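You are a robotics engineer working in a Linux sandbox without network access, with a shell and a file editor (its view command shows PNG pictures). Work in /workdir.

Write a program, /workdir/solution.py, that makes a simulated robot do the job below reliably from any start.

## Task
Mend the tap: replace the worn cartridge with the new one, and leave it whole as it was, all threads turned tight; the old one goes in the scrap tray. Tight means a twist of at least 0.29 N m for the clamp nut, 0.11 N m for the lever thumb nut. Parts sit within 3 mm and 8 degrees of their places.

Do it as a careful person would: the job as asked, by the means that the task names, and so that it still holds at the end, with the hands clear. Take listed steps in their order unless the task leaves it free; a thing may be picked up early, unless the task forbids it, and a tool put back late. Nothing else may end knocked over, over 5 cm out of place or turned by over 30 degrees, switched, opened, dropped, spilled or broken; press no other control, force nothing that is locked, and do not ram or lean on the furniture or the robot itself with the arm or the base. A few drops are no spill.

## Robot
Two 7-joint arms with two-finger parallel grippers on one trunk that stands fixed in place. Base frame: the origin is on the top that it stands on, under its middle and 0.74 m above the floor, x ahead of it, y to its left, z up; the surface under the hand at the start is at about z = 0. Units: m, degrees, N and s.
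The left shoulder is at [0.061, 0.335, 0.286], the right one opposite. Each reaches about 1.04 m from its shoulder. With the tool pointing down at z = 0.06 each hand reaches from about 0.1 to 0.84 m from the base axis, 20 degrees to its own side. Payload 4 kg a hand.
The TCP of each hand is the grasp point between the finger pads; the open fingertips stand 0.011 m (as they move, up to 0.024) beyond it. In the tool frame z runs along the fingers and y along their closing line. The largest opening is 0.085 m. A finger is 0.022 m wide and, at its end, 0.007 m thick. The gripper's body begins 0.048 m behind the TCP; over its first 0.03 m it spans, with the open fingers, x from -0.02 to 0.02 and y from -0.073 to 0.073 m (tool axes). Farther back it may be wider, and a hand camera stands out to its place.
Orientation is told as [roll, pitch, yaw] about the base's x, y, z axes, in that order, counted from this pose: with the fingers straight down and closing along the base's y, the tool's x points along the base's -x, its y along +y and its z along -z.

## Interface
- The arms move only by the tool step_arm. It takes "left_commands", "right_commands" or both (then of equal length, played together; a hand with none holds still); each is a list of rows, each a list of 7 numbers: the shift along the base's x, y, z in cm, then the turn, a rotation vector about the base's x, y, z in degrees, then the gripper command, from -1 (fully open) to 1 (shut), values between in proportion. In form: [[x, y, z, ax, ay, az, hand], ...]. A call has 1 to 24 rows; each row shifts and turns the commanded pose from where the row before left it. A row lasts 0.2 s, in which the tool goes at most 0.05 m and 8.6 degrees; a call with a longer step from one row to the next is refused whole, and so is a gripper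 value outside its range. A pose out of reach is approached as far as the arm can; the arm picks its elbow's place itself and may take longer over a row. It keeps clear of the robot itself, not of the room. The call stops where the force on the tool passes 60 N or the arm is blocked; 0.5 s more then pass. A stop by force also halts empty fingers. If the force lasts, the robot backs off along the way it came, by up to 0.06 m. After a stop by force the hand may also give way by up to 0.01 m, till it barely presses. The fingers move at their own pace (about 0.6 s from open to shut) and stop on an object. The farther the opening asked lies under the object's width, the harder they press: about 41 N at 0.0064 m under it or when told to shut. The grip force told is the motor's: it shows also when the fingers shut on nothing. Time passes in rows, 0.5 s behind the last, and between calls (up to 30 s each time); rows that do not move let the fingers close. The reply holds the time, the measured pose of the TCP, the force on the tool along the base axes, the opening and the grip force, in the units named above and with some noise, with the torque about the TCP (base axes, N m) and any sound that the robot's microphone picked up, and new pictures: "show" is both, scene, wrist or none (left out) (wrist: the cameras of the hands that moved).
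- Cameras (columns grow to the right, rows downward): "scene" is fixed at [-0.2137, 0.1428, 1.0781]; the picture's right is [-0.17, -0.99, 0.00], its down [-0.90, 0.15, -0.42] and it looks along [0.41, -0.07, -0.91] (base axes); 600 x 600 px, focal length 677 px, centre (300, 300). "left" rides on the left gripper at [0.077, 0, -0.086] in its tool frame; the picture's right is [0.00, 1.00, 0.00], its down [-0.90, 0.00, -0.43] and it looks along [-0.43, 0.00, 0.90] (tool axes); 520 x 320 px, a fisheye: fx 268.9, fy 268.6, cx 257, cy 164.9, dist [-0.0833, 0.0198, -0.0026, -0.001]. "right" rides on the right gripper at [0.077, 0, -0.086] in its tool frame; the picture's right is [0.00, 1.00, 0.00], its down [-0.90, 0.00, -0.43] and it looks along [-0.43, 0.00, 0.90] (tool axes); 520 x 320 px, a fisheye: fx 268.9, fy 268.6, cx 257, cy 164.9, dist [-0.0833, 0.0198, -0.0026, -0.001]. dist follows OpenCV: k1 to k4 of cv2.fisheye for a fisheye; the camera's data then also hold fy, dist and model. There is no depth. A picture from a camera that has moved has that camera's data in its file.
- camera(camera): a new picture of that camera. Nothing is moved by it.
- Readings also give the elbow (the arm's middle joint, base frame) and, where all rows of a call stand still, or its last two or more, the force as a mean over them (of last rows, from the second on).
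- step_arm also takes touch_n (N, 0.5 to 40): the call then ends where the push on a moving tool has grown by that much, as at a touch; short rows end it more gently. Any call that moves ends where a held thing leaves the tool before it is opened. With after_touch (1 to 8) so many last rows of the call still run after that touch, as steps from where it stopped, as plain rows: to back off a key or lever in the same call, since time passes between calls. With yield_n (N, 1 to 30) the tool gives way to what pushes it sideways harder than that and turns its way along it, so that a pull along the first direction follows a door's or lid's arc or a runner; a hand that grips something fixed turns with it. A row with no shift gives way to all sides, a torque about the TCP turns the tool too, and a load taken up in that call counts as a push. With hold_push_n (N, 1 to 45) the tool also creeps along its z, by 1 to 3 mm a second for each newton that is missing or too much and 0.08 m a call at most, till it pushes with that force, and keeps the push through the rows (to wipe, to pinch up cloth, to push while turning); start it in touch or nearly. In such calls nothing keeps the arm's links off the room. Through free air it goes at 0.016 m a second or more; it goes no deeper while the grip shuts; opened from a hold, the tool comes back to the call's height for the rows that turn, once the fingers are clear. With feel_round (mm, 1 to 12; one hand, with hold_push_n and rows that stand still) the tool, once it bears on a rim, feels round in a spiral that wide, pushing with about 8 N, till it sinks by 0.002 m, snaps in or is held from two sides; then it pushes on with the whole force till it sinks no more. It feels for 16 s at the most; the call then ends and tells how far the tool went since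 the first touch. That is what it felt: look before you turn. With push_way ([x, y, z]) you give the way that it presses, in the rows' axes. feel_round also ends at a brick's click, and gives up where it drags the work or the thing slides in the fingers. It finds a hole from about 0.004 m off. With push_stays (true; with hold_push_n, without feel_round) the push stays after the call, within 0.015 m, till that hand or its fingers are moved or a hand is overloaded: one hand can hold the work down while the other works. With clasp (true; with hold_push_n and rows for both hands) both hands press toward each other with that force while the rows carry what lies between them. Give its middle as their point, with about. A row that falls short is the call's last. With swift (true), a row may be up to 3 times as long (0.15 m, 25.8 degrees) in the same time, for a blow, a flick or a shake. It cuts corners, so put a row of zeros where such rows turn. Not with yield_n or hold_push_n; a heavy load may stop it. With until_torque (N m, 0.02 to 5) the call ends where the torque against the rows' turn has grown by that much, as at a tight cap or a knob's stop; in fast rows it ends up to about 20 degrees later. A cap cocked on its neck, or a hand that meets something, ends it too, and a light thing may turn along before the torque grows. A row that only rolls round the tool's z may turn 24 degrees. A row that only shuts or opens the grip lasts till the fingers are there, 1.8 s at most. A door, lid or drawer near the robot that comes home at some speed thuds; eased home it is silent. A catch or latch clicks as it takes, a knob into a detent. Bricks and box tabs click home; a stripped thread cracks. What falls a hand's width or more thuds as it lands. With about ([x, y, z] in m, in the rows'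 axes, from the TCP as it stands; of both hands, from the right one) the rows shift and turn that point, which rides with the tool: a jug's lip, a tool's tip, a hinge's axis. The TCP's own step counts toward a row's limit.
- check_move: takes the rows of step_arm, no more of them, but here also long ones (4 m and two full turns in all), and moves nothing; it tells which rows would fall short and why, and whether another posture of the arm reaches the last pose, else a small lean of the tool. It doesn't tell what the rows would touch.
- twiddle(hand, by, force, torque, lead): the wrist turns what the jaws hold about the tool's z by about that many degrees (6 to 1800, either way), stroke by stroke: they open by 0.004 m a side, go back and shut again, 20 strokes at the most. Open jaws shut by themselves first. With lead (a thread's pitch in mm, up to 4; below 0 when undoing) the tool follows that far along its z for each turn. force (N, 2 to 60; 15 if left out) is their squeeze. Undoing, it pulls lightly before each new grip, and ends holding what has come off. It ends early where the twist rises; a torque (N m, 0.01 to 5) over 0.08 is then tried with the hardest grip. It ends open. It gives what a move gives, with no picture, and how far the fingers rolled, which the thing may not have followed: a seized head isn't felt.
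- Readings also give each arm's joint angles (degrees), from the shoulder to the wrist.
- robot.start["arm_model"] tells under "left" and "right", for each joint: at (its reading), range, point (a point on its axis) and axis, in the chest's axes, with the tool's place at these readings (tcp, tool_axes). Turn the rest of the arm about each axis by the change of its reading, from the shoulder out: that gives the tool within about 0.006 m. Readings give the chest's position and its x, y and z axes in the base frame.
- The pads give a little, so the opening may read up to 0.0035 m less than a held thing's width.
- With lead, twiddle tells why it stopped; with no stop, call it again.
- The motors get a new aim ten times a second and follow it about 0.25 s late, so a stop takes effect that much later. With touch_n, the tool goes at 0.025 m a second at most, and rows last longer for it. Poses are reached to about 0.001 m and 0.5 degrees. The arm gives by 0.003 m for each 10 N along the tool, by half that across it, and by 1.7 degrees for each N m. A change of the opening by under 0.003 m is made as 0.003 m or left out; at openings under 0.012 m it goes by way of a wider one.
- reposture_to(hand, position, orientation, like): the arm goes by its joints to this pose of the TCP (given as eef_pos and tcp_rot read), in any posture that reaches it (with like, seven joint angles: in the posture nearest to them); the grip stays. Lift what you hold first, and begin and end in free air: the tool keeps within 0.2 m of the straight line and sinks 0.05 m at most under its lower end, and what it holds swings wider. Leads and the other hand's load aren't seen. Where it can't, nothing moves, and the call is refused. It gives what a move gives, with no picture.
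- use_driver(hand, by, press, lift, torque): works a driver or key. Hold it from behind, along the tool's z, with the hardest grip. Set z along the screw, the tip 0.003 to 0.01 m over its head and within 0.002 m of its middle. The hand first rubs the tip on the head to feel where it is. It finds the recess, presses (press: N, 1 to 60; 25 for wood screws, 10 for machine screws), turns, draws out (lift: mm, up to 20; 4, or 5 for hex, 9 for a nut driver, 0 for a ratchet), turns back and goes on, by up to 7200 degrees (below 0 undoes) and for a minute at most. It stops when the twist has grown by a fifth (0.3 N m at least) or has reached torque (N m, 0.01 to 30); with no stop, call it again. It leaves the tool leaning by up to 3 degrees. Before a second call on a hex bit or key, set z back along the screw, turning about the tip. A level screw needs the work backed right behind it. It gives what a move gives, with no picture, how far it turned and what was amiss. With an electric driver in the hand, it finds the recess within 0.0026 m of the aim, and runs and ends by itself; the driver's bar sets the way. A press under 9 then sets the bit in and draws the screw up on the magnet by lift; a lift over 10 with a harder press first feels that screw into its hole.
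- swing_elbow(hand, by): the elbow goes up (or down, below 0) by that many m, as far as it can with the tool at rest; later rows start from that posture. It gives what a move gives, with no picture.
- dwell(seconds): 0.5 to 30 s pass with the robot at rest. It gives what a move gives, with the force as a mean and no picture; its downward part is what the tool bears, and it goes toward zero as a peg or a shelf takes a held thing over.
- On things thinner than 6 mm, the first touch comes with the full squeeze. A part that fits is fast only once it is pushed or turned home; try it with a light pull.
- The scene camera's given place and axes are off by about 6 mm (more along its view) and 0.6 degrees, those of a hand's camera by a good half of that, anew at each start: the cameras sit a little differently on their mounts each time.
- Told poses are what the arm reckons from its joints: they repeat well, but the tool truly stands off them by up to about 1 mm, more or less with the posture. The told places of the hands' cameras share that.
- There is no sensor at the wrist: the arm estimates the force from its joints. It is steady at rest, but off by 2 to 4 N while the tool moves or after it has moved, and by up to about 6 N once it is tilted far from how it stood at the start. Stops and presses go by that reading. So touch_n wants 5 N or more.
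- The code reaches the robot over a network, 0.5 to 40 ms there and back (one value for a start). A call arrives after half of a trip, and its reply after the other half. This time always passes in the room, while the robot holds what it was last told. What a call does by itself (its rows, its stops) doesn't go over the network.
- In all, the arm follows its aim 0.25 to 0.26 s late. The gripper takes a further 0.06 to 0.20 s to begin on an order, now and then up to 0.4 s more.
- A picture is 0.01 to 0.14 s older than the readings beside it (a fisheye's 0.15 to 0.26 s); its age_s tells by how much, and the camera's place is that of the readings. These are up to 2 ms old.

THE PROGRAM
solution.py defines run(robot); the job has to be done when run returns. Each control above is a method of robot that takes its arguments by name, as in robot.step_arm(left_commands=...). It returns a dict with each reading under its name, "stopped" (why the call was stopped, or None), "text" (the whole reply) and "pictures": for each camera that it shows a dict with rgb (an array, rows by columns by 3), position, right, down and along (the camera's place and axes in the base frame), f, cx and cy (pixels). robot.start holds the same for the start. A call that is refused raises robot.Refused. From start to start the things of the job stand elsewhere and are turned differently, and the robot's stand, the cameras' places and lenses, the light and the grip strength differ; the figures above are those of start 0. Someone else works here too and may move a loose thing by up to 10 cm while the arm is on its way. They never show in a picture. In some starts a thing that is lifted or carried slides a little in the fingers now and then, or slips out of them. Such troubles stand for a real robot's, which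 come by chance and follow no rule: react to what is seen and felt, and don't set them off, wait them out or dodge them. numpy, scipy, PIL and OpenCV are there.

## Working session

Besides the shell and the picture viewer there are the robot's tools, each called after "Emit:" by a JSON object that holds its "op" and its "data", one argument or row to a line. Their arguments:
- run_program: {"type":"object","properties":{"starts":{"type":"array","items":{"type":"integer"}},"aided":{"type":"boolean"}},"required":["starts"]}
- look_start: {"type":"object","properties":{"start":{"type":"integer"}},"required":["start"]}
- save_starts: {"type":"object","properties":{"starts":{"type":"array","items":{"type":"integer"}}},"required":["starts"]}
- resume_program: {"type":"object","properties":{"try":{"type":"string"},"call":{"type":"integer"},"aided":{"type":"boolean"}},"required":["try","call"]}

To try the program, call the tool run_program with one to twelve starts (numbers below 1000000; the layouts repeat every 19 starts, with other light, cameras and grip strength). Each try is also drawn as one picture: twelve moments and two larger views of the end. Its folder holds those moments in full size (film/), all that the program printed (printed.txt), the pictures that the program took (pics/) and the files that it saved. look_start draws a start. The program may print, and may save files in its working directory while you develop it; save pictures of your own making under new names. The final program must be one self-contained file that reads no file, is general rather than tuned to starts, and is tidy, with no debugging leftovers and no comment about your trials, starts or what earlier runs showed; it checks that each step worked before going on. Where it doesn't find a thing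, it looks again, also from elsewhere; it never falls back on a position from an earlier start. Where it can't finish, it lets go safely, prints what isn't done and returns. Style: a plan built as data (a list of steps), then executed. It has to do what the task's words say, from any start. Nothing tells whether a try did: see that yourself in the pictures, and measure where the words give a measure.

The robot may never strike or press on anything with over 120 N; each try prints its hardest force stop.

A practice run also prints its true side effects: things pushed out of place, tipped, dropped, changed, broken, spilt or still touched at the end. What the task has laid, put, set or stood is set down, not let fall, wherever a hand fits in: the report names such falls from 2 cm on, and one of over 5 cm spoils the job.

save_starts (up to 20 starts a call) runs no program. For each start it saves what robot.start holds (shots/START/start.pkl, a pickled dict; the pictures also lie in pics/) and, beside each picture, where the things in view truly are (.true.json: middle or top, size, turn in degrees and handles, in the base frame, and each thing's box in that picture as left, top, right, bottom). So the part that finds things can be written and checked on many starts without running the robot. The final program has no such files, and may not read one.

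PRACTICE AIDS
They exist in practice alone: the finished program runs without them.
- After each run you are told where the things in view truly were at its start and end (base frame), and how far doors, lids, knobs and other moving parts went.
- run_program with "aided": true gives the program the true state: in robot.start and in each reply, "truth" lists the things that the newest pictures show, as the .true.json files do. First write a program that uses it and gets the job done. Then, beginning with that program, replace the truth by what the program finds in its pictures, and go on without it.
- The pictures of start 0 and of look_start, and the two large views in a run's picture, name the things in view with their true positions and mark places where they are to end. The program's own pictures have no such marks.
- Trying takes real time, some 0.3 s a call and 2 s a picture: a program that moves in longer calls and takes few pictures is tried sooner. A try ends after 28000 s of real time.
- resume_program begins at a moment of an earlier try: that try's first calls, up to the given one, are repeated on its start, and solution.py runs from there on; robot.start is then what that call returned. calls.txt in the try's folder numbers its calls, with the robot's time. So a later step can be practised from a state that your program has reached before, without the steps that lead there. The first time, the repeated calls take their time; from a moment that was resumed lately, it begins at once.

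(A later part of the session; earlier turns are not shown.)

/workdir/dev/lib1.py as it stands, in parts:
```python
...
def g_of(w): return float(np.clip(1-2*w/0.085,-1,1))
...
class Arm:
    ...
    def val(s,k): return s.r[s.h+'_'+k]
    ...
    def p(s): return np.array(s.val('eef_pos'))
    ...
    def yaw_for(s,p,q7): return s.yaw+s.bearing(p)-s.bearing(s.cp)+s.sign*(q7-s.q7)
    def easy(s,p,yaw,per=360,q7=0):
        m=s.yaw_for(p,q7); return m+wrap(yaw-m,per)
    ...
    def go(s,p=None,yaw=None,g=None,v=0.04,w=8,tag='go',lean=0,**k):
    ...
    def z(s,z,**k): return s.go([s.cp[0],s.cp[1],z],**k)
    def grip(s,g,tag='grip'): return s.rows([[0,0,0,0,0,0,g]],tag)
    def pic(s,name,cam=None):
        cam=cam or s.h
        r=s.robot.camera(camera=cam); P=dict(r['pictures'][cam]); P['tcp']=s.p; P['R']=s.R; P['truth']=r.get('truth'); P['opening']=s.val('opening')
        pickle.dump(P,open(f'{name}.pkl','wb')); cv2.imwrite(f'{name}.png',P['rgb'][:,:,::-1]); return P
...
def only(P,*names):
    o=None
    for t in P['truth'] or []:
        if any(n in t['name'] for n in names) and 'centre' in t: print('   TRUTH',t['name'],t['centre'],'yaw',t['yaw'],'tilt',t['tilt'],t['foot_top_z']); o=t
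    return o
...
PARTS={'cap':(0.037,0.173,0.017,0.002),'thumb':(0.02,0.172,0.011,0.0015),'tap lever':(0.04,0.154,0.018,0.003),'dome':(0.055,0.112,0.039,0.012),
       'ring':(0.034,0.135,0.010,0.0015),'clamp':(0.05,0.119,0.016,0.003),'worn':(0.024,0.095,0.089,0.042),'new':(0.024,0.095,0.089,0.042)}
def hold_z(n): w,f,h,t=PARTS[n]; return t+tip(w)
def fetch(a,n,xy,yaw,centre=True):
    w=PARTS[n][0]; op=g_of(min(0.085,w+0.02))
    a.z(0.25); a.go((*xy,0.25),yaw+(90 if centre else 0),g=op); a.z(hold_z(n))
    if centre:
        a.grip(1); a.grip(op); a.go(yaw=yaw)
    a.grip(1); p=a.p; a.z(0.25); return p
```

Emit:
{"op": "resume_program", "data": {
  "try": "runs/011_start10",
  "call": 188,
  "aided": true
}}

```text
start 10: the program ran to its end; ended at 366 s after 48 calls; force stops 0; side effects: wr tap nut is still touched; picture: runs/013_start10/film.png
truly, at the start (base frame, m): new cartridge middle [0.194, 0.137, 0.044], turned -50.0 degrees; tap lever middle [0.295, 0.23, 0.163], turned -90.0 degrees; tap dome middle [0.325, 0.23, 0.131], turned -90.0 degrees; lever cap middle [0.325, 0.23, 0.181], turned -90.0 degrees; scrap tray top [0.196, -0.109, 0.004], turned -120.0 degrees; leaflet middle [0.605, 0.162, 0.133], turned -92.0 degrees; scrap tray middle [0.196, -0.109, 0.018], turned -120.0 degrees
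truly, at the end (base frame, m): new cartridge middle [0.325, 0.23, 0.139], turned -90.0 degrees; heat stop ring middle [0.321, 0.06, 0.005], turned -90.0 degrees; tap lever middle [0.392, -0.1, 0.009], turned -90.0 degrees; clamp nut middle [0.325, 0.23, 0.129], turned 123.0 degrees; tap dome middle [0.419, -0.199, 0.019], turned -90.0 degrees; lever thumb nut middle [0.421, -0.007, 0.006], turned -134.0 degrees; lever cap middle [0.42, 0.08, 0.009], turned -90.0 degrees; worn cartridge middle [0.197, -0.109, 0.048], turned -90.0 degrees; scrap tray top [0.196, -0.109, 0.004], turned -120.0 degrees; leaflet middle [0.605, 0.162, 0.133], turned -92.0 degrees; scrap tray middle [0.196, -0.109, 0.018], turned -120.0 degrees
3 g0 |q 90 64 74 60 -60 90 -102
go t336 p 325.2 230.7 147.8 r 0.7 0.0 -7.0 F 0.4 -1.0 -0.1 T -0.04 0.00 0.05 o 62.3 g0 |q 43 62 -62 58 52 83 81
grip t338 p 324.1 229.8 147.5 r 0.3 0.1 -7.1 F -0.2 -2.6 0.9 T -0.07 0.05 0.05 o 49.6 g50 |q 43 62 -62 58 52 83 81
turn t339 p 325.2 231.1 147.3 r 0.4 0.2 -67.3 F 1.7 -0.7 0.1 T -0.07 0.31 0.00 o 49.6 g49 |q 57 51 -18 59 15 72 39
turn t340 p 326.4 231.0 147.1 r 0.4 0.3 -127.5 F 4.1 -1.0 -0.1 T -0.03 0.06 -0.03 o 49.6 g49 |q 76 51 27 60 -22 74 0
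turn t342 p 326.9 229.5 147.2 r 0.4 0.2 172.6 F 3.3 -3.6 0.2 T -0.22 0.20 -0.07 o 49.3 g49 |q 90 63 70 60 -56 88 -43
turn t343 p 326.2 228.4 147.0 r 0.4 0.4 112.5 F 0.5 -9.3 -0.6 T -0.17 -0.02 0.06 o 49.3 g49 |q 91 66 79 60 -64 93 -100
lift t344 p 326.2 228.4 147.0 r 0.3 0.4 112.5 F 1.7 -7.5 -2.0 T -0.18 0.01 0.06 o 49.3 g49 |q 91 66 79 60 -64 93 -100
down t345 p 326.2 228.4 147.0 r 0.3 0.4 112.5 F 1.2 -8.3 -0.8 T -0.21 0.03 0.06 o 49.3 g49 |q 91 66 79 60 -64 93 -100
   TRUTH clamp nut [0.325, 0.23, 0.13] yaw 4.0 tilt 0 [0.122, 0.139]
grip t346 p 326.1 228.6 147.1 r 0.3 0.4 112.4 F 0.3 -1.1 -2.2 T 0.09 0.08 -0.02 o 62.3 g0 |q 91 66 78 60 -64 93 -100
go t350 p 324.8 231.2 146.4 r 0.7 0.1 -7.1 F 0.0 -0.2 -0.8 T -0.15 -0.03 -0.01 o 62.3 g0 |q 43 62 -60 58 50 82 82
grip t352 p 324.7 229.8 146.5 r 0.4 0.1 -7.2 F -0.2 -3.7 0.1 T -0.16 0.00 0.00 o 48.4 g50 |q 43 62 -60 58 50 82 82
turn t353 p 325.3 230.3 146.2 r 0.3 0.3 -67.2 F 0.9 -3.0 0.5 T -0.03 -0.02 0.06 o 48.4 g50 |q 57 51 -18 59 14 72 40
turn t354 p 326.0 230.5 146.1 r 0.3 0.2 -127.4 F 1.7 -4.0 0.7 T 0.02 0.07 0.08 o 48.4 g49 |q 77 52 29 60 -22 74 1
turn t356 p 326.5 229.7 146.0 r 0.3 0.2 172.6 F 3.6 -5.1 -0.1 T -0.08 0.04 -0.09 o 48.4 g49 |q 90 63 71 60 -57 88 -42
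turn t357 p 326.0 229.1 145.8 r 0.3 0.3 112.3 F -0.1 -9.7 1.0 T 0.13 -0.23 -0.01 o 48.4 g50 |q 91 67 79 60 -64 93 -100
lift t358 p 326.0 229.1 145.8 r 0.3 0.3 112.3 F 0.5 -8.2 -0.8 T 0.06 -0.20 0.02 o 48.4 g50 |q 91 67 79 60 -64 93 -100
down t359 p 326.0 229.1 145.8 r 0.3 0.3 112.3 F -0.1 -8.9 0.2 T 0.04 -0.23 0.01 o 48.4 g50 |q 91 67 79 60 -64 93 -100
   TRUTH clamp nut [0.325, 0.23, 0.129] yaw 124.0 tilt 0 [0.121, 0.138]
grip t361 p 325.9 229.2 145.8 r 0.2 0.3 112.3 F -0.2 -0.3 0.0 T -0.03 -0.05 -0.04 o 62.1 g0 |q 91 67 79 60 -64 93 -100
go t365 p 325.5 230.7 144.4 r 0.7 0.2 -6.8 F -0.7 0.6 0.0 T -0.17 -0.18 0.08 o 62.1 g0 |q 43 62 -59 58 50 82 82
grip t366 p 324.8 229.7 144.7 r 0.4 0.3 -6.9 F -0.2 -3.3 0.1 T -0.01 -0.05 0.01 o 49.3 g50 |q 43 62 -59 58 49 82 83
```

```bash
cd /workdir; r=$(ls -d runs/* | tail -1); grep -v "^go\|^grip\|stopped in row .* changed" $r/printed.txt | cut -d'|' -f1 | cut -c1-150 | head -16; tail -1 $r/calls.txt
```

```text
ins t298 p 325.2 231.2 160.8 r 0.1 -0.1 -90.0 F 0.4 -2.0 3.8 T -0.09 0.13 0.15 o 24.1 g50 
   TRUTH new cartridge [0.325, 0.23, 0.139] yaw -90.0 tilt 0 [0.095, 0.184]
   TRUTH clamp nut [0.324, 0.231, 0.233] yaw 126.0 tilt 0 [0.225, 0.242]
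ins t323 p 325.4 229.7 146.5 r -0.5 -0.1 -7.1 F 0.7 -0.5 -5.4 T -0.28 -0.05 -0.03 o 49.6 g49 
   TRUTH clamp nut [0.325, 0.23, 0.131] yaw 126.0 tilt 0 [0.123, 0.14]
turn t325 p 324.3 231.1 149.6 r 0.7 0.1 -67.3 F 0.7 0.2 -0.3 T -0.15 0.07 -0.03 o 49.6 g50 
turn t326 p 324.7 231.3 149.6 r 0.9 0.2 -127.2 F 2.1 -2.2 0.4 T 0.03 0.00 0.10 o 49.6 g49 
turn t327 p 326.1 230.1 147.9 r 0.6 0.4 172.7 F 3.1 -3.6 -2.5 T -0.12 0.10 0.00 o 49.6 g50 
turn t329 p 325.8 229.6 147.7 r 0.3 0.4 112.7 F 2.1 -6.3 0.6 T -0.15 -0.02 0.07 o 49.6 g48 
lift t330 p 325.8 229.6 148.2 r 0.2 0.4 112.8 F 2.8 -5.5 -1.2 T -0.12 -0.01 0.07 o 49.6 g49 
down t330 p 325.8 229.6 148.0 r 0.2 0.3 112.8 F 2.7 -6.0 0.5 T -0.11 0.01 0.07 o 49.6 g49 
   TRUTH clamp nut [0.325, 0.23, 0.133] yaw -115.0 tilt 1 [0.124, 0.141]
turn t339 p 325.2 231.1 147.3 r 0.4 0.2 -67.3 F 1.7 -0.7 0.1 T -0.07 0.31 0.00 o 49.6 g49 
turn t340 p 326.4 231.0 147.1 r 0.4 0.3 -127.5 F 4.1 -1.0 -0.1 T -0.03 0.06 -0.03 o 49.6 g49 
turn t342 p 326.9 229.5 147.2 r 0.4 0.2 172.6 F 3.3 -3.6 0.2 T -0.22 0.20 -0.07 o 49.3 g49 
turn t343 p 326.2 228.4 147.0 r 0.4 0.4 112.5 F 0.5 -9.3 -0.6 T -0.17 -0.02 0.06 o 49.3 g49 
236 366.3 s step_arm
```

```bash
cd /workdir; cat dev/lib1.py > solution.py; cat >> solution.py <<'E'
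def run(robot):
    a=Arm(robot,'right'); X,Y=0.325,0.23; a.g=1
    n='clamp'; a.log=lambda t='':None
    def rep(t):
        P=a.robot.camera(camera='right'); th=[x for x in P['truth'] if 'clamp' in x['name']][0]
        print(t,a.val('tcp_rot')[2],a.val('ft_torque')[2],a.F,a.val('opening'),th['yaw'],th['foot_top_z'],[l for l in a.r['text'].split('\n') if 'heard' in l or 'stopped' in l])
    a.go(a.cp-[0,0,0.001],a.yaw-240,w=15,until_torque=0.3); rep('s1')
    a.grip(g_of(0.062)); a.go(yaw=a.yaw_for(a.cp,90)); a.grip(1); rep('grip')
    a.go(a.cp-[0,0,0.001],a.yaw-240,w=8,until_torque=0.3); rep('s2')
    if not a.r['stopped']:
        a.grip(g_of(0.062)); a.go(yaw=a.yaw_for(a.cp,90)); a.grip(1); rep('grip')
        a.go(a.cp-[0,0,0.001],a.yaw-240,w=8,until_torque=0.3); rep('s3')
    a.grip(g_of(0.062)); a.go(yaw=a.yaw_for(a.cp,90)); a.grip(1); rep('grip')
    for i in range(24):
        a.go(yaw=a.yaw-(2 if i<10 else 6),w=2.1); rep('t')
E
```

```text
(no output)
```

Emit:
{"op": "resume_program", "data": {
  "try": "runs/013_start10",
  "call": 236,
  "aided": true
}}

```text
start 10: the program ran to its end; ended at 428 s after 67 calls; force stops 0; side effects: wr tap nut is still touched; picture: runs/014_start10/film.png
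truly, at the start (base frame, m): new cartridge middle [0.194, 0.137, 0.044], turned -50.0 degrees; tap lever middle [0.295, 0.23, 0.163], turned -90.0 degrees; tap dome middle [0.325, 0.23, 0.131], turned -90.0 degrees; lever cap middle [0.325, 0.23, 0.181], turned -90.0 degrees; scrap tray top [0.196, -0.109, 0.004], turned -120.0 degrees; leaflet middle [0.605, 0.162, 0.133], turned -92.0 degrees; scrap tray middle [0.196, -0.109, 0.018], turned -120.0 degrees
truly, at the end (base frame, m): new cartridge middle [0.325, 0.23, 0.139], turned -90.0 degrees; heat stop ring middle [0.321, 0.06, 0.005], turned -90.0 degrees; tap lever middle [0.392, -0.1, 0.009], turned -90.0 degrees; clamp nut middle [0.325, 0.23, 0.127], turned -122.0 degrees; tap dome middle [0.419, -0.199, 0.019], turned -90.0 degrees; lever thumb nut middle [0.421, -0.007, 0.006], turned -134.0 degrees; lever cap middle [0.42, 0.08, 0.009], turned -90.0 degrees; worn cartridge middle [0.197, -0.109, 0.048], turned -90.0 degrees; scrap tray top [0.196, -0.109, 0.004], turned -120.0 degrees; leaflet middle [0.605, 0.162, 0.133], turned -92.0 degrees; scrap tray middle [0.196, -0.109, 0.018], turned -120.0 degrees
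s1 112.5 -0.01 [ 2.2 -6.4  0.8] 0.0493 -118.0 [0.12, 0.136] []
grip -38.7 -0.05 [ 1.3 -1.1  2. ] 0.0487 -118.0 [0.12, 0.136] []
s2 80.9 0.08 [ 1.8 -4.6  0. ] 0.0487 2.0 [0.119, 0.135] []
grip -22.9 -0.05 [-0.2 -3.6 -0.4] 0.0496 2.0 [0.119, 0.135] []
s3 -136.3 -0.07 [ 0.  -4.6 -1.2] 0.0487 -105.0 [0.119, 0.135] ['stopped in row 16 (right hand): the torque grew by the amount asked; the commanded pose is now the measured one']
grip -2.6 -0.08 [ 1.3 -5.   1.7] 0.0487 -105.0 [0.119, 0.135] []
t -4.6 0.13 [ 0.6 -5.   0.1] 0.0487 -107.0 [0.119, 0.135] []
t -6.2 0.21 [ 1.4 -4.1  0.7] 0.0487 -108.0 [0.119, 0.135] []
t -8.0 0.1 [-0.3 -6.   0. ] 0.0487 -110.0 [0.119, 0.135] []
t -9.8 0.29 [ 1.2 -3.  -0.7] 0.0487 -111.0 [0.119, 0.135] []
t -11.7 0.58 [ 0.3 -5.4  0.2] 0.0484 -113.0 [0.119, 0.135] []
t -13.5 0.63 [ 0.3 -4.  -0.7] 0.0487 -114.0 [0.119, 0.135] []
t -15.4 0.77 [ 0.4 -5.3 -0.7] 0.0487 -116.0 [0.119, 0.135] []
t -17.1 0.85 [ 0.5 -5.9 -0.5] 0.0487 -117.0 [0.119, 0.135] []
t -18.8 0.93 [-0.8 -5.7 -0.2] 0.0487 -118.0 [0.119, 0.135] []
t -20.9 1.07 [-0.6 -6.2 -0.3] 0.0487 -120.0 [0.119, 0.135] []
t -27.5 0.75 [ 0.1 -6.  -1.3] 0.0496 -120.0 [0.119, 0.135] []
t -33.7 0.37 [-1.9 -4.9 -1.5] 0.0496 -120.0 [0.119, 0.135] []
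t -40.2 0.21 [-1.8 -4.7 -0.9] 0.0487 -120.0 [0.119, 0.135] []
t -44.5 0.97 [-1.1 -3.8  0.1] 0.0487 -120.0 [0.119, 0.135] []
t -51.3 0.57 [-1.1 -3.6 -1. ] 0.0496 -121.0 [0.119, 0.135] []
t -58.0 0.22 [-2.4 -2.7 -0.8] 0.0493 -121.0 [0.119, 0.135] []
t -63.6 0.24 [-2.8 -2.6 -0.1] 0.0487 -121.0 [0.119, 0.135] []
t -68.7 0.95 [-2.8 -3.1 -0.5] 0.0493 -121.0 [0.119, 0.135] []
t -75.7 0.58 [-1.8 -0.9 -0.9] 0.0496 -121.0 [0.119, 0.135] []
t -82.1 0.36 [-3.4 -1.  -1.3] 0.0493 -121.0 [0.119, 0.135] []
t -87.5 0.63 [-2.8 -0.6 -0.3] 0.0484 -121.0 [0.119, 0.135] []
t -93.2 0.69 [-2.4 -1.  -0.7] 0.0493 -121.0 [0.119, 0.135] []
t -99.5 0.46 [-3.3 -1.3 -1.4] 0.0496 -122.0 [0.119, 0.135] []
t -106.5 0.09 [-2.   0.7 -1.7] 0.0493 -122.0 [0.119, 0.135] []
```

```bash
cd /workdir; cat dev/lib1.py > solution.py; cat >> solution.py <<'E'
def run(robot):
    a=Arm(robot,'right'); X,Y=0.325,0.23; a.g=1
    a.grip(g_of(0.065))
    for n,xy,yaw in [('ring',(0.321,0.06),-90),('dome',(0.419,-0.199),-90),('tap lever',(0.422,-0.1),0),('thumb',(0.421,-0.007),-90)]:
        w,f,h,t=PARTS[n]; H=hold_z(n); print('##',n)
        fetch(a,n,xy,a.easy(xy,yaw),centre=n!='tap lever')
        a.go((X,Y,0.25),a.easy((X,Y),yaw)); only(a.pic('h_'+n[:5]),n)
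        a.z(H+0.19); 
        if n=='thumb': break
        a.z(H+f-0.003,v=0.002,touch_n=6,tag='ins'); only(a.pic('i_'+n[:5]),n)
        if n=='dome':
            for i in range(8):
                a.z(a.cp[2]-0.0015,tag='push')
            only(a.pic('i2_'+n[:5]),n); a.z(a.p[2])
        a.grip(g_of(w+0.015)); a.z(0.25); only(a.pic('r_'+n[:5]),n)
E
```

```text
(no output)
```

Emit:
{"op": "resume_program", "data": {
  "try": "runs/014_start10",
  "call": 303,
  "aided": true
}}

```text
start 10: the program ran to its end; ended at 525 s after 69 calls; force stops 0; side effects: wr tap thumb is still touched; picture: runs/015_start10/film.png
truly, at the start (base frame, m): new cartridge middle [0.194, 0.137, 0.044], turned -50.0 degrees; tap lever middle [0.295, 0.23, 0.163], turned -90.0 degrees; tap dome middle [0.325, 0.23, 0.131], turned -90.0 degrees; lever cap middle [0.325, 0.23, 0.181], turned -90.0 degrees; scrap tray top [0.196, -0.109, 0.004], turned -120.0 degrees; leaflet middle [0.605, 0.162, 0.133], turned -92.0 degrees; scrap tray middle [0.196, -0.109, 0.018], turned -120.0 degrees
truly, at the end (base frame, m): new cartridge middle [0.325, 0.23, 0.139], turned -90.0 degrees; heat stop ring middle [0.325, 0.23, 0.14], turned -90.0 degrees; tap lever middle [0.295, 0.23, 0.162], turned -90.0 degrees; clamp nut middle [0.325, 0.23, 0.127], turned -122.0 degrees; tap dome middle [0.325, 0.23, 0.133], turned -90.0 degrees; lever thumb nut middle [0.324, 0.23, 0.195], turned -134.0 degrees; lever cap middle [0.42, 0.08, 0.009], turned -90.0 degrees; worn cartridge middle [0.197, -0.109, 0.048], turned -90.0 degrees; scrap tray top [0.196, -0.109, 0.004], turned -120.0 degrees; leaflet middle [0.605, 0.162, 0.133], turned -92.0 degrees; scrap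 tray middle [0.196, -0.109, 0.018], turned -120.0 degrees
20.5 -100.7 25.7 r 0.0 0.1 0.0 F 1.2 0.7 -0.6 T -0.28 0.16 -0.04 o 60.9 g0 |q 11 45 -32 109 38 37 113
grip t497 p 420.9 -100.9 26.0 r 0.0 0.1 0.0 F 0.6 0.6 -0.1 T -0.21 0.05 -0.03 o 40.0 g50 |q 11 45 -32 109 38 37 113
go t499 p 420.9 -101.0 251.0 r 0.0 0.1 0.0 F 0.3 -0.1 -1.1 T -0.10 -0.06 0.03 o 40.0 g50 |q -0 26 -48 92 20 70 128
go t501 p 323.9 229.9 249.9 r -0.1 -0.1 0.0 F 0.8 0.1 -1.4 T 0.02 0.01 -0.01 o 40.0 g50 |q 52 51 -39 45 30 91 102
   TRUTH tap lever [0.295, 0.23, 0.233] yaw -90.0 tilt 0 [0.224, 0.242]
go t502 p 323.9 229.3 216.0 r 0.0 0.1 0.0 F 1.6 -0.2 -2.2 T -0.03 0.28 -0.06 o 40.0 g49 |q 50 52 -39 51 30 85 100
ins t507 p 324.6 229.9 180.0 r 0.0 0.0 0.0 F 0.7 -0.2 1.2 T -0.16 -0.02 0.00 o 40.0 g50 |q 50 54 -39 55 30 80 99
    ["stopped in row 20 (right hand): the force on the tool changed by as much as was asked; the commanded pose now lies on the row's line, as far along as the tool g"]
   TRUTH tap lever [0.295, 0.23, 0.163] yaw -90.0 tilt 0 [0.154, 0.172]
grip t508 p 324.6 229.9 179.9 r 0.0 0.0 0.0 F 0.9 -0.3 1.0 T -0.15 0.02 0.00 o 54.8 g0 |q 50 54 -39 55 30 80 99
go t509 p 324.2 229.4 250.3 r 0.0 0.1 0.0 F 0.7 1.1 -1.3 T -0.21 0.04 -0.11 o 54.8 g0 |q 52 51 -39 46 29 90 102
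   TRUTH tap lever [0.295, 0.23, 0.162] yaw -90.0 tilt 4 [0.149, 0.174]
## thumb
go t510 p 323.7 229.7 250.0 r 0.0 0.0 0.0 F 1.0 0.3 -0.5 T -0.12 0.12 -0.12 o 54.8 g0 |q 52 51 -39 46 29 90 102
go t512 p 420.4 -6.3 249.0 r 0.0 0.1 0.0 F 0.2 -0.3 -0.8 T -0.09 0.01 -0.11 o 39.7 g0 |q 16 33 -44 82 24 75 118
go t515 p 420.8 -7.4 26.8 r 0.0 0.0 0.0 F -0.3 0.3 -1.7 T -0.06 -0.05 -0.08 o 39.7 g0 |q 21 50 -34 98 37 44 107
grip t516 p 421.1 -7.1 26.5 r 0.0 0.0 0.0 F -0.1 -0.3 -0.7 T 0.06 -0.02 -0.09 o 19.1 g50 |q 21 50 -34 98 37 44 107
grip t517 p 421.1 -7.1 26.5 r 0.0 0.0 0.0 F -0.1 -0.2 -0.8 T 0.05 -0.02 -0.08 o 40.3 g0 |q 21 50 -34 98 38 44 107
go t519 p 421.1 -6.9 25.8 r -0.2 0.0 -89.9 F 0.3 0.7 -1.6 T -0.17 0.12 0.00 o 40.3 g0 |q 38 45 -5 98 6 38 43
grip t520 p 420.6 -7.0 25.8 r -0.2 0.0 -89.9 F 0.8 -0.1 0.2 T -0.12 0.14 -0.04 o 19.1 g50 |q 38 45 -5 98 6 38 43
go t522 p 420.5 -8.2 250.4 r -0.2 0.0 -89.9 F 0.0 0.0 -2.1 T -0.15 -0.06 -0.04 o 19.1 g50 |q 37 27 -7 82 3 71 46
go t524 p 324.4 230.7 249.2 r -0.1 -0.2 -89.9 F 0.9 -1.0 -1.3 T 0.01 -0.01 -0.03 o 19.1 g50 |q 62 47 -8 46 6 88 23
   TRUTH lever thumb nut [0.324, 0.231, 0.229] yaw -134.0 tilt 0 [0.224, 0.235]
go t525 p 324.4 230.3 215.7 r -0.2 0.0 -89.9 F 0.8 1.7 -0.7 T -0.35 0.08 -0.03 o 19.1 g50 |q 61 48 -8 51 6 82 22
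```

```bash
cd /workdir; r=$(ls -d runs/* | tail -1); grep -v "^go\|^grip\|stopped in row .* changed" $r/printed.txt | cut -d'|' -f1 | cut -c1-150 | head -46; tail -1 $r/calls.txt
```

```text
## ring
   TRUTH heat stop ring [0.324, 0.23, 0.23] yaw -90.0 tilt 0 [0.225, 0.235]
ins t450 p 325.5 230.0 166.5 r 0.2 -0.1 -90.2 F 1.3 -1.0 0.0 T 0.09 0.11 -0.01 o 33.9 g50 
ins t452 p 325.4 230.4 160.9 r 0.2 -0.1 -90.2 F 0.8 -1.3 0.4 T 0.15 0.10 0.03 o 33.9 g50 
   TRUTH heat stop ring [0.325, 0.23, 0.14] yaw -90.0 tilt 0 [0.135, 0.145]
   TRUTH heat stop ring [0.325, 0.23, 0.14] yaw -90.0 tilt 0 [0.135, 0.145]
## dome
   TRUTH tap dome [0.325, 0.23, 0.236] yaw -90.0 tilt 0 [0.217, 0.256]
ins t477 p 325.3 229.5 173.9 r -0.1 0.1 -90.0 F 0.2 -0.4 -1.0 T 0.00 -0.06 -0.04 o 54.8 g50 
ins t481 p 325.6 229.5 145.3 r -0.1 0.1 -90.0 F 1.5 0.2 0.3 T -0.10 0.26 0.02 o 54.8 g50 
   TRUTH tap dome [0.325, 0.23, 0.133] yaw -90.0 tilt 0 [0.113, 0.152]
push t482 p 325.6 229.5 145.3 r 0.0 0.1 -90.0 F 1.1 -0.1 1.8 T -0.14 0.26 0.02 o 54.8 g50 
push t482 p 325.6 229.7 145.3 r 0.0 0.1 -90.0 F 0.9 -0.9 5.2 T -0.18 0.27 0.03 o 54.8 g50 
push t483 p 325.7 229.9 145.2 r 0.0 0.1 -90.0 F 0.6 -1.2 6.5 T -0.21 0.27 0.03 o 54.8 g49 
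push t484 p 325.7 230.1 145.5 r 0.0 0.2 -90.0 F 0.5 -0.8 9.0 T -0.21 0.28 0.02 o 54.8 g49 
push t485 p 325.8 230.2 145.5 r 0.0 0.3 -90.0 F 0.3 -1.5 10.6 T -0.22 0.31 0.03 o 54.8 g49 
push t485 p 325.8 230.2 145.5 r 0.1 0.3 -90.0 F 0.8 -2.2 13.2 T -0.24 0.31 0.03 o 54.8 g50 
push t486 p 325.9 230.2 145.5 r 0.0 0.4 -90.0 F -0.5 -3.3 14.7 T -0.24 0.31 0.02 o 54.8 g50 
push t487 p 325.8 230.3 145.4 r 0.1 0.5 -90.0 F 0.0 -4.1 17.2 T -0.24 0.33 0.03 o 54.8 g50 
   TRUTH tap dome [0.325, 0.231, 0.133] yaw -90.0 tilt 0 [0.113, 0.152]
   TRUTH tap dome [0.325, 0.23, 0.133] yaw -90.0 tilt 0 [0.113, 0.152]
## tap lever
   TRUTH tap lever [0.295, 0.23, 0.233] yaw -90.0 tilt 0 [0.224, 0.242]
ins t507 p 324.6 229.9 180.0 r 0.0 0.0 0.0 F 0.7 -0.2 1.2 T -0.16 -0.02 0.00 o 40.0 g50 
   TRUTH tap lever [0.295, 0.23, 0.163] yaw -90.0 tilt 0 [0.154, 0.172]
   TRUTH tap lever [0.295, 0.23, 0.162] yaw -90.0 tilt 4 [0.149, 0.174]
## thumb
   TRUTH lever thumb nut [0.324, 0.231, 0.229] yaw -134.0 tilt 0 [0.224, 0.235]
372 525.0 s step_arm
```

```bash
cd /workdir; cat dev/lib1.py > solution.py; cat >> solution.py <<'E'
def run(robot):
    a=Arm(robot,'right'); X,Y=0.325,0.23; a.g=1
    H=hold_z('thumb'); log=a.log; a.log=lambda t='':None
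    def rep(t):
        P=a.robot.camera(camera='right'); th=[x for x in P['truth'] if 'thumb' in x['name']][0]
        print(t,np.round((a.p-[X,Y,H])*1000,1),a.val('tcp_rot')[2],a.val('ft_torque')[2],a.F,a.val('opening'),th['centre'],th['yaw'],th['tilt'],[l[:50] for l in a.r['text'].split('\n') if 'heard' in l or 'stopped' in l])
    for dx,dy in [(0,0),(1.5,0),(-1.5,0),(2.5,0),(-2.5,0),(0,1),(0,-1),(0,2),(0,-2),(0,0)]:
        a.go((X+dx/1000,Y+dy/1000,H+0.187)); p0=a.p
        a.z(H+0.178,v=0.001,touch_n=5); print(dx,dy,np.round((p0-[X,Y,H])*1000,1),end=' '); rep('')
        a.z(H+0.187)
    a.go((X,Y,H+0.187)); a.z(H+0.170,v=0.001,touch_n=5); rep('on')
E
```

```text
(no output)
```

Emit:
{"op": "resume_program", "data": {
  "try": "runs/015_start10",
  "call": 372,
  "aided": true
}}

```text
start 10: the program ran to its end; ended at 569 s after 43 calls; force stops 0; side effects: wr tap thumb is still touched; picture: runs/016_start10/film.png
truly, at the start (base frame, m): new cartridge middle [0.194, 0.137, 0.044], turned -50.0 degrees; tap lever middle [0.295, 0.23, 0.163], turned -90.0 degrees; tap dome middle [0.325, 0.23, 0.131], turned -90.0 degrees; lever cap middle [0.325, 0.23, 0.181], turned -90.0 degrees; scrap tray top [0.196, -0.109, 0.004], turned -120.0 degrees; leaflet middle [0.605, 0.162, 0.133], turned -92.0 degrees; scrap tray middle [0.196, -0.109, 0.018], turned -120.0 degrees
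truly, at the end (base frame, m): new cartridge middle [0.325, 0.23, 0.139], turned -90.0 degrees; heat stop ring middle [0.325, 0.23, 0.14], turned -90.0 degrees; tap lever middle [0.295, 0.23, 0.162], turned -90.0 degrees; clamp nut middle [0.325, 0.23, 0.127], turned -122.0 degrees; tap dome middle [0.325, 0.23, 0.133], turned -90.0 degrees; lever thumb nut middle [0.325, 0.23, 0.181], turned -134.0 degrees; lever cap middle [0.42, 0.08, 0.009], turned -90.0 degrees; worn cartridge middle [0.197, -0.109, 0.048], turned -90.0 degrees; scrap tray top [0.196, -0.109, 0.004], turned -120.0 degrees; leaflet middle [0.605, 0.162, 0.133], turned -92.0 degrees; scrap tray middle [0.196, -0.109, 0.018], turned -120.0 degrees
0 0 [  0.4  -0.2 187. ]  [  0.7   0.  177.5] -89.9 -0.01 [ 0.7  0.6 -0.3] 0.0191 [0.325, 0.23, 0.183] -134.0 1 []
1.5 0 [  2.1  -0.3 186.9]  [ 1.300e+00 -1.000e-01  1.819e+02] -89.9 0.02 [-0.2 -1.3 -0.6] 0.0191 [0.326, 0.23, 0.188] -134.0 0 ['stopped in row 10 (right hand): the force on the t']
-1.5 0 [ -1.1   0.2 187.7]  [1.000e-01 4.000e-01 1.814e+02] -89.9 -0.07 [ 0.5 -1.4 -1.2] 0.0191 [0.324, 0.231, 0.187] -134.0 1 ['stopped in row 10 (right hand): the force on the t']
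2.5 0 [  1.6  -0.6 187. ]  [1.600e+00 1.000e-01 1.816e+02] -89.9 -0.09 [ 1.3 -1.1 -2. ] 0.0191 [0.326, 0.23, 0.187] -134.0 0 ['stopped in row 10 (right hand): the force on the t']
-2.5 0 [ -2.6  -0.5 186.5]  [-2.300e+00 -1.000e-01  1.831e+02] -89.9 0.06 [ 1.8  0.1 -1.5] 0.0191 [0.322, 0.23, 0.189] -134.0 0 ['stopped in row 9 (right hand): the force on the to']
0 1 [  0.2   0.6 186.8]  [1.000e-01 5.000e-01 1.815e+02] -89.9 -0.09 [ 0.6  0.  -0.5] 0.0191 [0.324, 0.231, 0.187] -134.0 0 ['stopped in row 10 (right hand): the force on the t']
0 -1 [-1.000e-01 -3.000e-01  1.871e+02]  [ 1.000e-01 -2.000e-01  1.781e+02] -89.9 -0.07 [ 0.  -0.1 -0.1] 0.0191 [0.324, 0.23, 0.184] -134.0 0 []
0 2 [  0.    2.2 187.6]  [-1.000e-01  2.500e+00  1.833e+02] -89.9 -0.04 [1.6 0.1 0. ] 0.0191 [0.324, 0.233, 0.189] -134.0 0 ['stopped in row 9 (right hand): the force on the to']
0 -2 [ -0.4  -2.1 186.8]  [  0.   -1.5 182.3] -89.9 0.02 [2.1 2.  4.5] 0.0191 [0.324, 0.229, 0.188] -134.0 0 []
0 0 [-1.000e-01  0.000e+00  1.865e+02]  [  0.    0.  177.7] -89.9 0.05 [-0.2  1.3  0.1] 0.0191 [0.324, 0.23, 0.184] -134.0 0 []
on [  0.8  -0.3 174.8] -89.9 -0.05 [ 1.3  0.3 -4.1] 0.0191 [0.325, 0.23, 0.181] -134.0 0 ['stopped in row 12 (right hand): the force on the t']
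```

```bash
cd /workdir; ls; ls runs dev; cat dev/lib1.py; cat solution.py | tail -60
```

```text
dev
pics
runs
shots
solution.py
start0
dev:
a.png
b.png
lib0.py
lib1.py
m0.png
m12.png
m18.png
m6.png
mo.py
mont.py
reach.py

runs:
002_start0
003_start10
004_start10
005_start10
006_start10
007_start10
008_start10
009_start10
010_start10
011_start10
012_start10
013_start10
014_start10
015_start10
016_start10
import numpy as np, cv2, pickle, time
from scipy.spatial.transform import Rotation as Rot
R0=np.diag([-1.,1.,-1.])
def rpy(r,p,y): return Rot.from_euler('xyz',[r,p,y],degrees=True).as_matrix()@R0
def g_of(w): return float(np.clip(1-2*w/0.085,-1,1))
def wrap(a,per=360): return (a+per/2)%per-per/2
def tip(w):
    y=0.037-(0.085-w)/2
    return 0.011+np.sqrt(0.0571**2-y*y)-0.0435
class Arm:
    def __init__(s,robot,hand):
        s.robot=robot; s.h=hand; s.r=robot.start; s.sign=1 if hand=='right' else -1
        s.sh=np.array([0.06,-0.33*s.sign]); s.sync()
        s.g=1. if s.r[hand+'_grasp_force']>5 else g_of(s.r[hand+'_opening']); s.quiet=False
    def sync(s):
        s.cp=s.p.copy(); s.cR=s.R.copy(); s.yaw=s.r[s.h+'_tcp_rot'][2]
    def val(s,k): return s.r[s.h+'_'+k]
    @property
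    def p(s): return np.array(s.val('eef_pos'))
    @property
    def R(s): return rpy(*s.val('tcp_rot'))
    @property
    def F(s): return np.array(s.val('contact_force'))
    @property
    def q7(s): return s.val('joint angles')[6]
    def bearing(s,p): return np.degrees(np.arctan2(p[1]-s.sh[1],p[0]-s.sh[0]))
    def yaw_for(s,p,q7): return s.yaw+s.bearing(p)-s.bearing(s.cp)+s.sign*(q7-s.q7)
    def easy(s,p,yaw,per=360,q7=0):
        m=s.yaw_for(p,q7); return m+wrap(yaw-m,per)
    def log(s,tag=''):
        r=s.r;h=s.h
        f=lambda k,m=1,d=1:' '.join(f'{v*m:.{d}f}' for v in np.atleast_1d(r[h+'_'+k]))
        print(f"{tag} t{r['t']:.0f} p {f('eef_pos',1000)} r {f('tcp_rot')} F {f('contact_force')} T {f('ft_torque',1,2)} o {f('opening',1000)} g{f('grasp_force',1,0)} |q {f('joint angles',1,0)}")
        extra=[l for l in r['text'].split('\n') if not l.startswith(("left_","right_","t:","chest","left joints","right joints","stops so far","hardest"))]
        if extra: print('   ',[e[:160] for e in extra])
    def rows(s,rows,tag='',**k):
        s.r=s.robot.step_arm(**{s.h+'_commands':[[float(v) for v in r] for r in rows]},**k)
        s.g=rows[-1][6]; s.log(tag)
        if s.r['stopped'] or 'out of reach' in s.r['text'] or 'hold_push_n' in k: s.sync(); return False
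        for r in rows:
            s.cp=s.cp+np.array(r[:3])/100; s.cR=Rot.from_rotvec(r[3:6],degrees=True).as_matrix()@s.cR; s.yaw+=r[5]
        return True
    def go(s,p=None,yaw=None,g=None,v=0.04,w=8,tag='go',lean=0,**k):
        p=s.cp if p is None else np.array(p,float); yaw=s.yaw if yaw is None else yaw; g=s.g if g is None else g
        d=p-s.cp; dy=yaw-s.yaw
        if np.linalg.norm(d)<1e-6 and w==8: w=20
        R=rpy(0,lean,yaw); fix=Rot.from_matrix(s.cR.T@Rot.from_euler('z',-dy,degrees=True).as_matrix()@R).as_rotvec(degrees=True)
        n=max(1,int(np.ceil(max(np.linalg.norm(d)/v,np.hypot(dy,np.linalg.norm(fix))/w))))
        Rs=[Rot.from_euler('z',dy*i/n,degrees=True).as_matrix()@s.cR@Rot.from_rotvec(fix*i/n,degrees=True).as_matrix() for i in range(n+1)]
        rows=[list(d*100/n)+list(Rot.from_matrix(Rs[i+1]@Rs[i].T).as_rotvec(degrees=True))+[g] for i in range(n)]
        for i in range(0,n,24):
            if not s.rows(rows[i:i+24],tag,**k): return False
        s.yaw=yaw; return True
    def z(s,z,**k): return s.go([s.cp[0],s.cp[1],z],**k)
    def grip(s,g,tag='grip'): return s.rows([[0,0,0,0,0,0,g]],tag)
    def pic(s,name,cam=None):
        cam=cam or s.h
        r=s.robot.camera(camera=cam); P=dict(r['pictures'][cam]); P['tcp']=s.p; P['R']=s.R; P['truth']=r.get('truth'); P['opening']=s.val('opening')
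        pickle.dump(P,open(f'{name}.pkl','wb')); cv2.imwrite(f'{name}.png',P['rgb'][:,:,::-1]); return P
    def call(s,name,**k):
        s.r=getattr(s.robot,name)(**k); s.log(name); s.sync(); return s.r
def only(P,*names):
    o=None
    for t in P['truth'] or []:
        if any(n in t['name'] for n in names) and 'centre' in t: print('   TRUTH',t['name'],t['centre'],'yaw',t['yaw'],'tilt',t['tilt'],t['foot_top_z']); o=t
    return o
# name: width, foot z on tap, height, tip height above foot
PARTS={'cap':(0.037,0.173,0.017,0.002),'thumb':(0.02,0.172,0.011,0.0015),'tap lever':(0.04,0.154,0.018,0.003),'dome':(0.055,0.112,0.039,0.012),
       'ring':(0.034,0.135,0.010,0.0015),'clamp':(0.05,0.119,0.016,0.003),'worn':(0.024,0.095,0.089,0.042),'new':(0.024,0.095,0.089,0.042)}
def hold_z(n): w,f,h,t=PARTS[n]; return t+tip(w)
def fetch(a,n,xy,yaw,centre=True):
    w=PARTS[n][0]; op=g_of(min(0.085,w+0.02))
    a.z(0.25); a.go((*xy,0.25),yaw+(90 if centre else 0),g=op); a.z(hold_z(n))
    if centre:
        a.grip(1); a.grip(op); a.go(yaw=yaw)
    a.grip(1); p=a.p; a.z(0.25); return p
    def easy(s,p,yaw,per=360,q7=0):
        m=s.yaw_for(p,q7); return m+wrap(yaw-m,per)
    def log(s,tag=''):
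        r=s.r;h=s.h
        f=lambda k,m=1,d=1:' '.join(f'{v*m:.{d}f}' for v in np.atleast_1d(r[h+'_'+k]))
        print(f"{tag} t{r['t']:.0f} p {f('eef_pos',1000)} r {f('tcp_rot')} F {f('contact_force')} T {f('ft_torque',1,2)} o {f('opening',1000)} g{f('grasp_force',1,0)} |q {f('joint angles',1,0)}")
        extra=[l for l in r['text'].split('\n') if not l.startswith(("left_","right_","t:","chest","left joints","right joints","stops so far","hardest"))]
        if extra: print('   ',[e[:160] for e in extra])
    def rows(s,rows,tag='',**k):
        s.r=s.robot.step_arm(**{s.h+'_commands':[[float(v) for v in r] for r in rows]},**k)
        s.g=rows[-1][6]; s.log(tag)
        if s.r['stopped'] or 'out of reach' in s.r['text'] or 'hold_push_n' in k: s.sync(); return False
        for r in rows:
            s.cp=s.cp+np.array(r[:3])/100; s.cR=Rot.from_rotvec(r[3:6],degrees=True).as_matrix()@s.cR; s.yaw+=r[5]
        return True
    def go(s,p=None,yaw=None,g=None,v=0.04,w=8,tag='go',lean=0,**k):
        p=s.cp if p is None else np.array(p,float); yaw=s.yaw if yaw is None else yaw; g=s.g if g is None else g
        d=p-s.cp; dy=yaw-s.yaw
        if np.linalg.norm(d)<1e-6 and w==8: w=20
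        R=rpy(0,lean,yaw); fix=Rot.from_matrix(s.cR.T@Rot.from_euler('z',-dy,degrees=True).as_matrix()@R).as_rotvec(degrees=True)
        n=max(1,int(np.ceil(max(np.linalg.norm(d)/v,np.hypot(dy,np.linalg.norm(fix))/w))))
        Rs=[Rot.from_euler('z',dy*i/n,degrees=True).as_matrix()@s.cR@Rot.from_rotvec(fix*i/n,degrees=True).as_matrix() for i in range(n+1)]
        rows=[list(d*100/n)+list(Rot.from_matrix(Rs[i+1]@Rs[i].T).as_rotvec(degrees=True))+[g] for i in range(n)]
        for i in range(0,n,24):
            if not s.rows(rows[i:i+24],tag,**k): return False
        s.yaw=yaw; return True
    def z(s,z,**k): return s.go([s.cp[0],s.cp[1],z],**k)
    def grip(s,g,tag='grip'): return s.rows([[0,0,0,0,0,0,g]],tag)
    def pic(s,name,cam=None):
        cam=cam or s.h
        r=s.robot.camera(camera=cam); P=dict(r['pictures'][cam]); P['tcp']=s.p; P['R']=s.R; P['truth']=r.get('truth'); P['opening']=s.val('opening')
        pickle.dump(P,open(f'{name}.pkl','wb')); cv2.imwrite(f'{name}.png',P['rgb'][:,:,::-1]); return P
    def call(s,name,**k):
        s.r=getattr(s.robot,name)(**k); s.log(name); s.sync(); return s.r
def only(P,*names):
    o=None
    for t in P['truth'] or []:
        if any(n in t['name'] for n in names) and 'centre' in t: print('   TRUTH',t['name'],t['centre'],'yaw',t['yaw'],'tilt',t['tilt'],t['foot_top_z']); o=t
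    return o
# name: width, foot z on tap, height, tip height above foot
PARTS={'cap':(0.037,0.173,0.017,0.002),'thumb':(0.02,0.172,0.011,0.0015),'tap lever':(0.04,0.154,0.018,0.003),'dome':(0.055,0.112,0.039,0.012),
       'ring':(0.034,0.135,0.010,0.0015),'clamp':(0.05,0.119,0.016,0.003),'worn':(0.024,0.095,0.089,0.042),'new':(0.024,0.095,0.089,0.042)}
def hold_z(n): w,f,h,t=PARTS[n]; return t+tip(w)
def fetch(a,n,xy,yaw,centre=True):
    w=PARTS[n][0]; op=g_of(min(0.085,w+0.02))
    a.z(0.25); a.go((*xy,0.25),yaw+(90 if centre else 0),g=op); a.z(hold_z(n))
    if centre:
        a.grip(1); a.grip(op); a.go(yaw=yaw)
    a.grip(1); p=a.p; a.z(0.25); return p
def run(robot):
    a=Arm(robot,'right'); X,Y=0.325,0.23; a.g=1
    H=hold_z('thumb'); log=a.log; a.log=lambda t='':None
    def rep(t):
        P=a.robot.camera(camera='right'); th=[x for x in P['truth'] if 'thumb' in x['name']][0]
        print(t,np.round((a.p-[X,Y,H])*1000,1),a.val('tcp_rot')[2],a.val('ft_torque')[2],a.F,a.val('opening'),th['centre'],th['yaw'],th['tilt'],[l[:50] for l in a.r['text'].split('\n') if 'heard' in l or 'stopped' in l])
    for dx,dy in [(0,0),(1.5,0),(-1.5,0),(2.5,0),(-2.5,0),(0,1),(0,-1),(0,2),(0,-2),(0,0)]:
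        a.go((X+dx/1000,Y+dy/1000,H+0.187)); p0=a.p
        a.z(H+0.178,v=0.001,touch_n=5); print(dx,dy,np.round((p0-[X,Y,H])*1000,1),end=' '); rep('')
        a.z(H+0.187)
    a.go((X,Y,H+0.187)); a.z(H+0.170,v=0.001,touch_n=5); rep('on')
```

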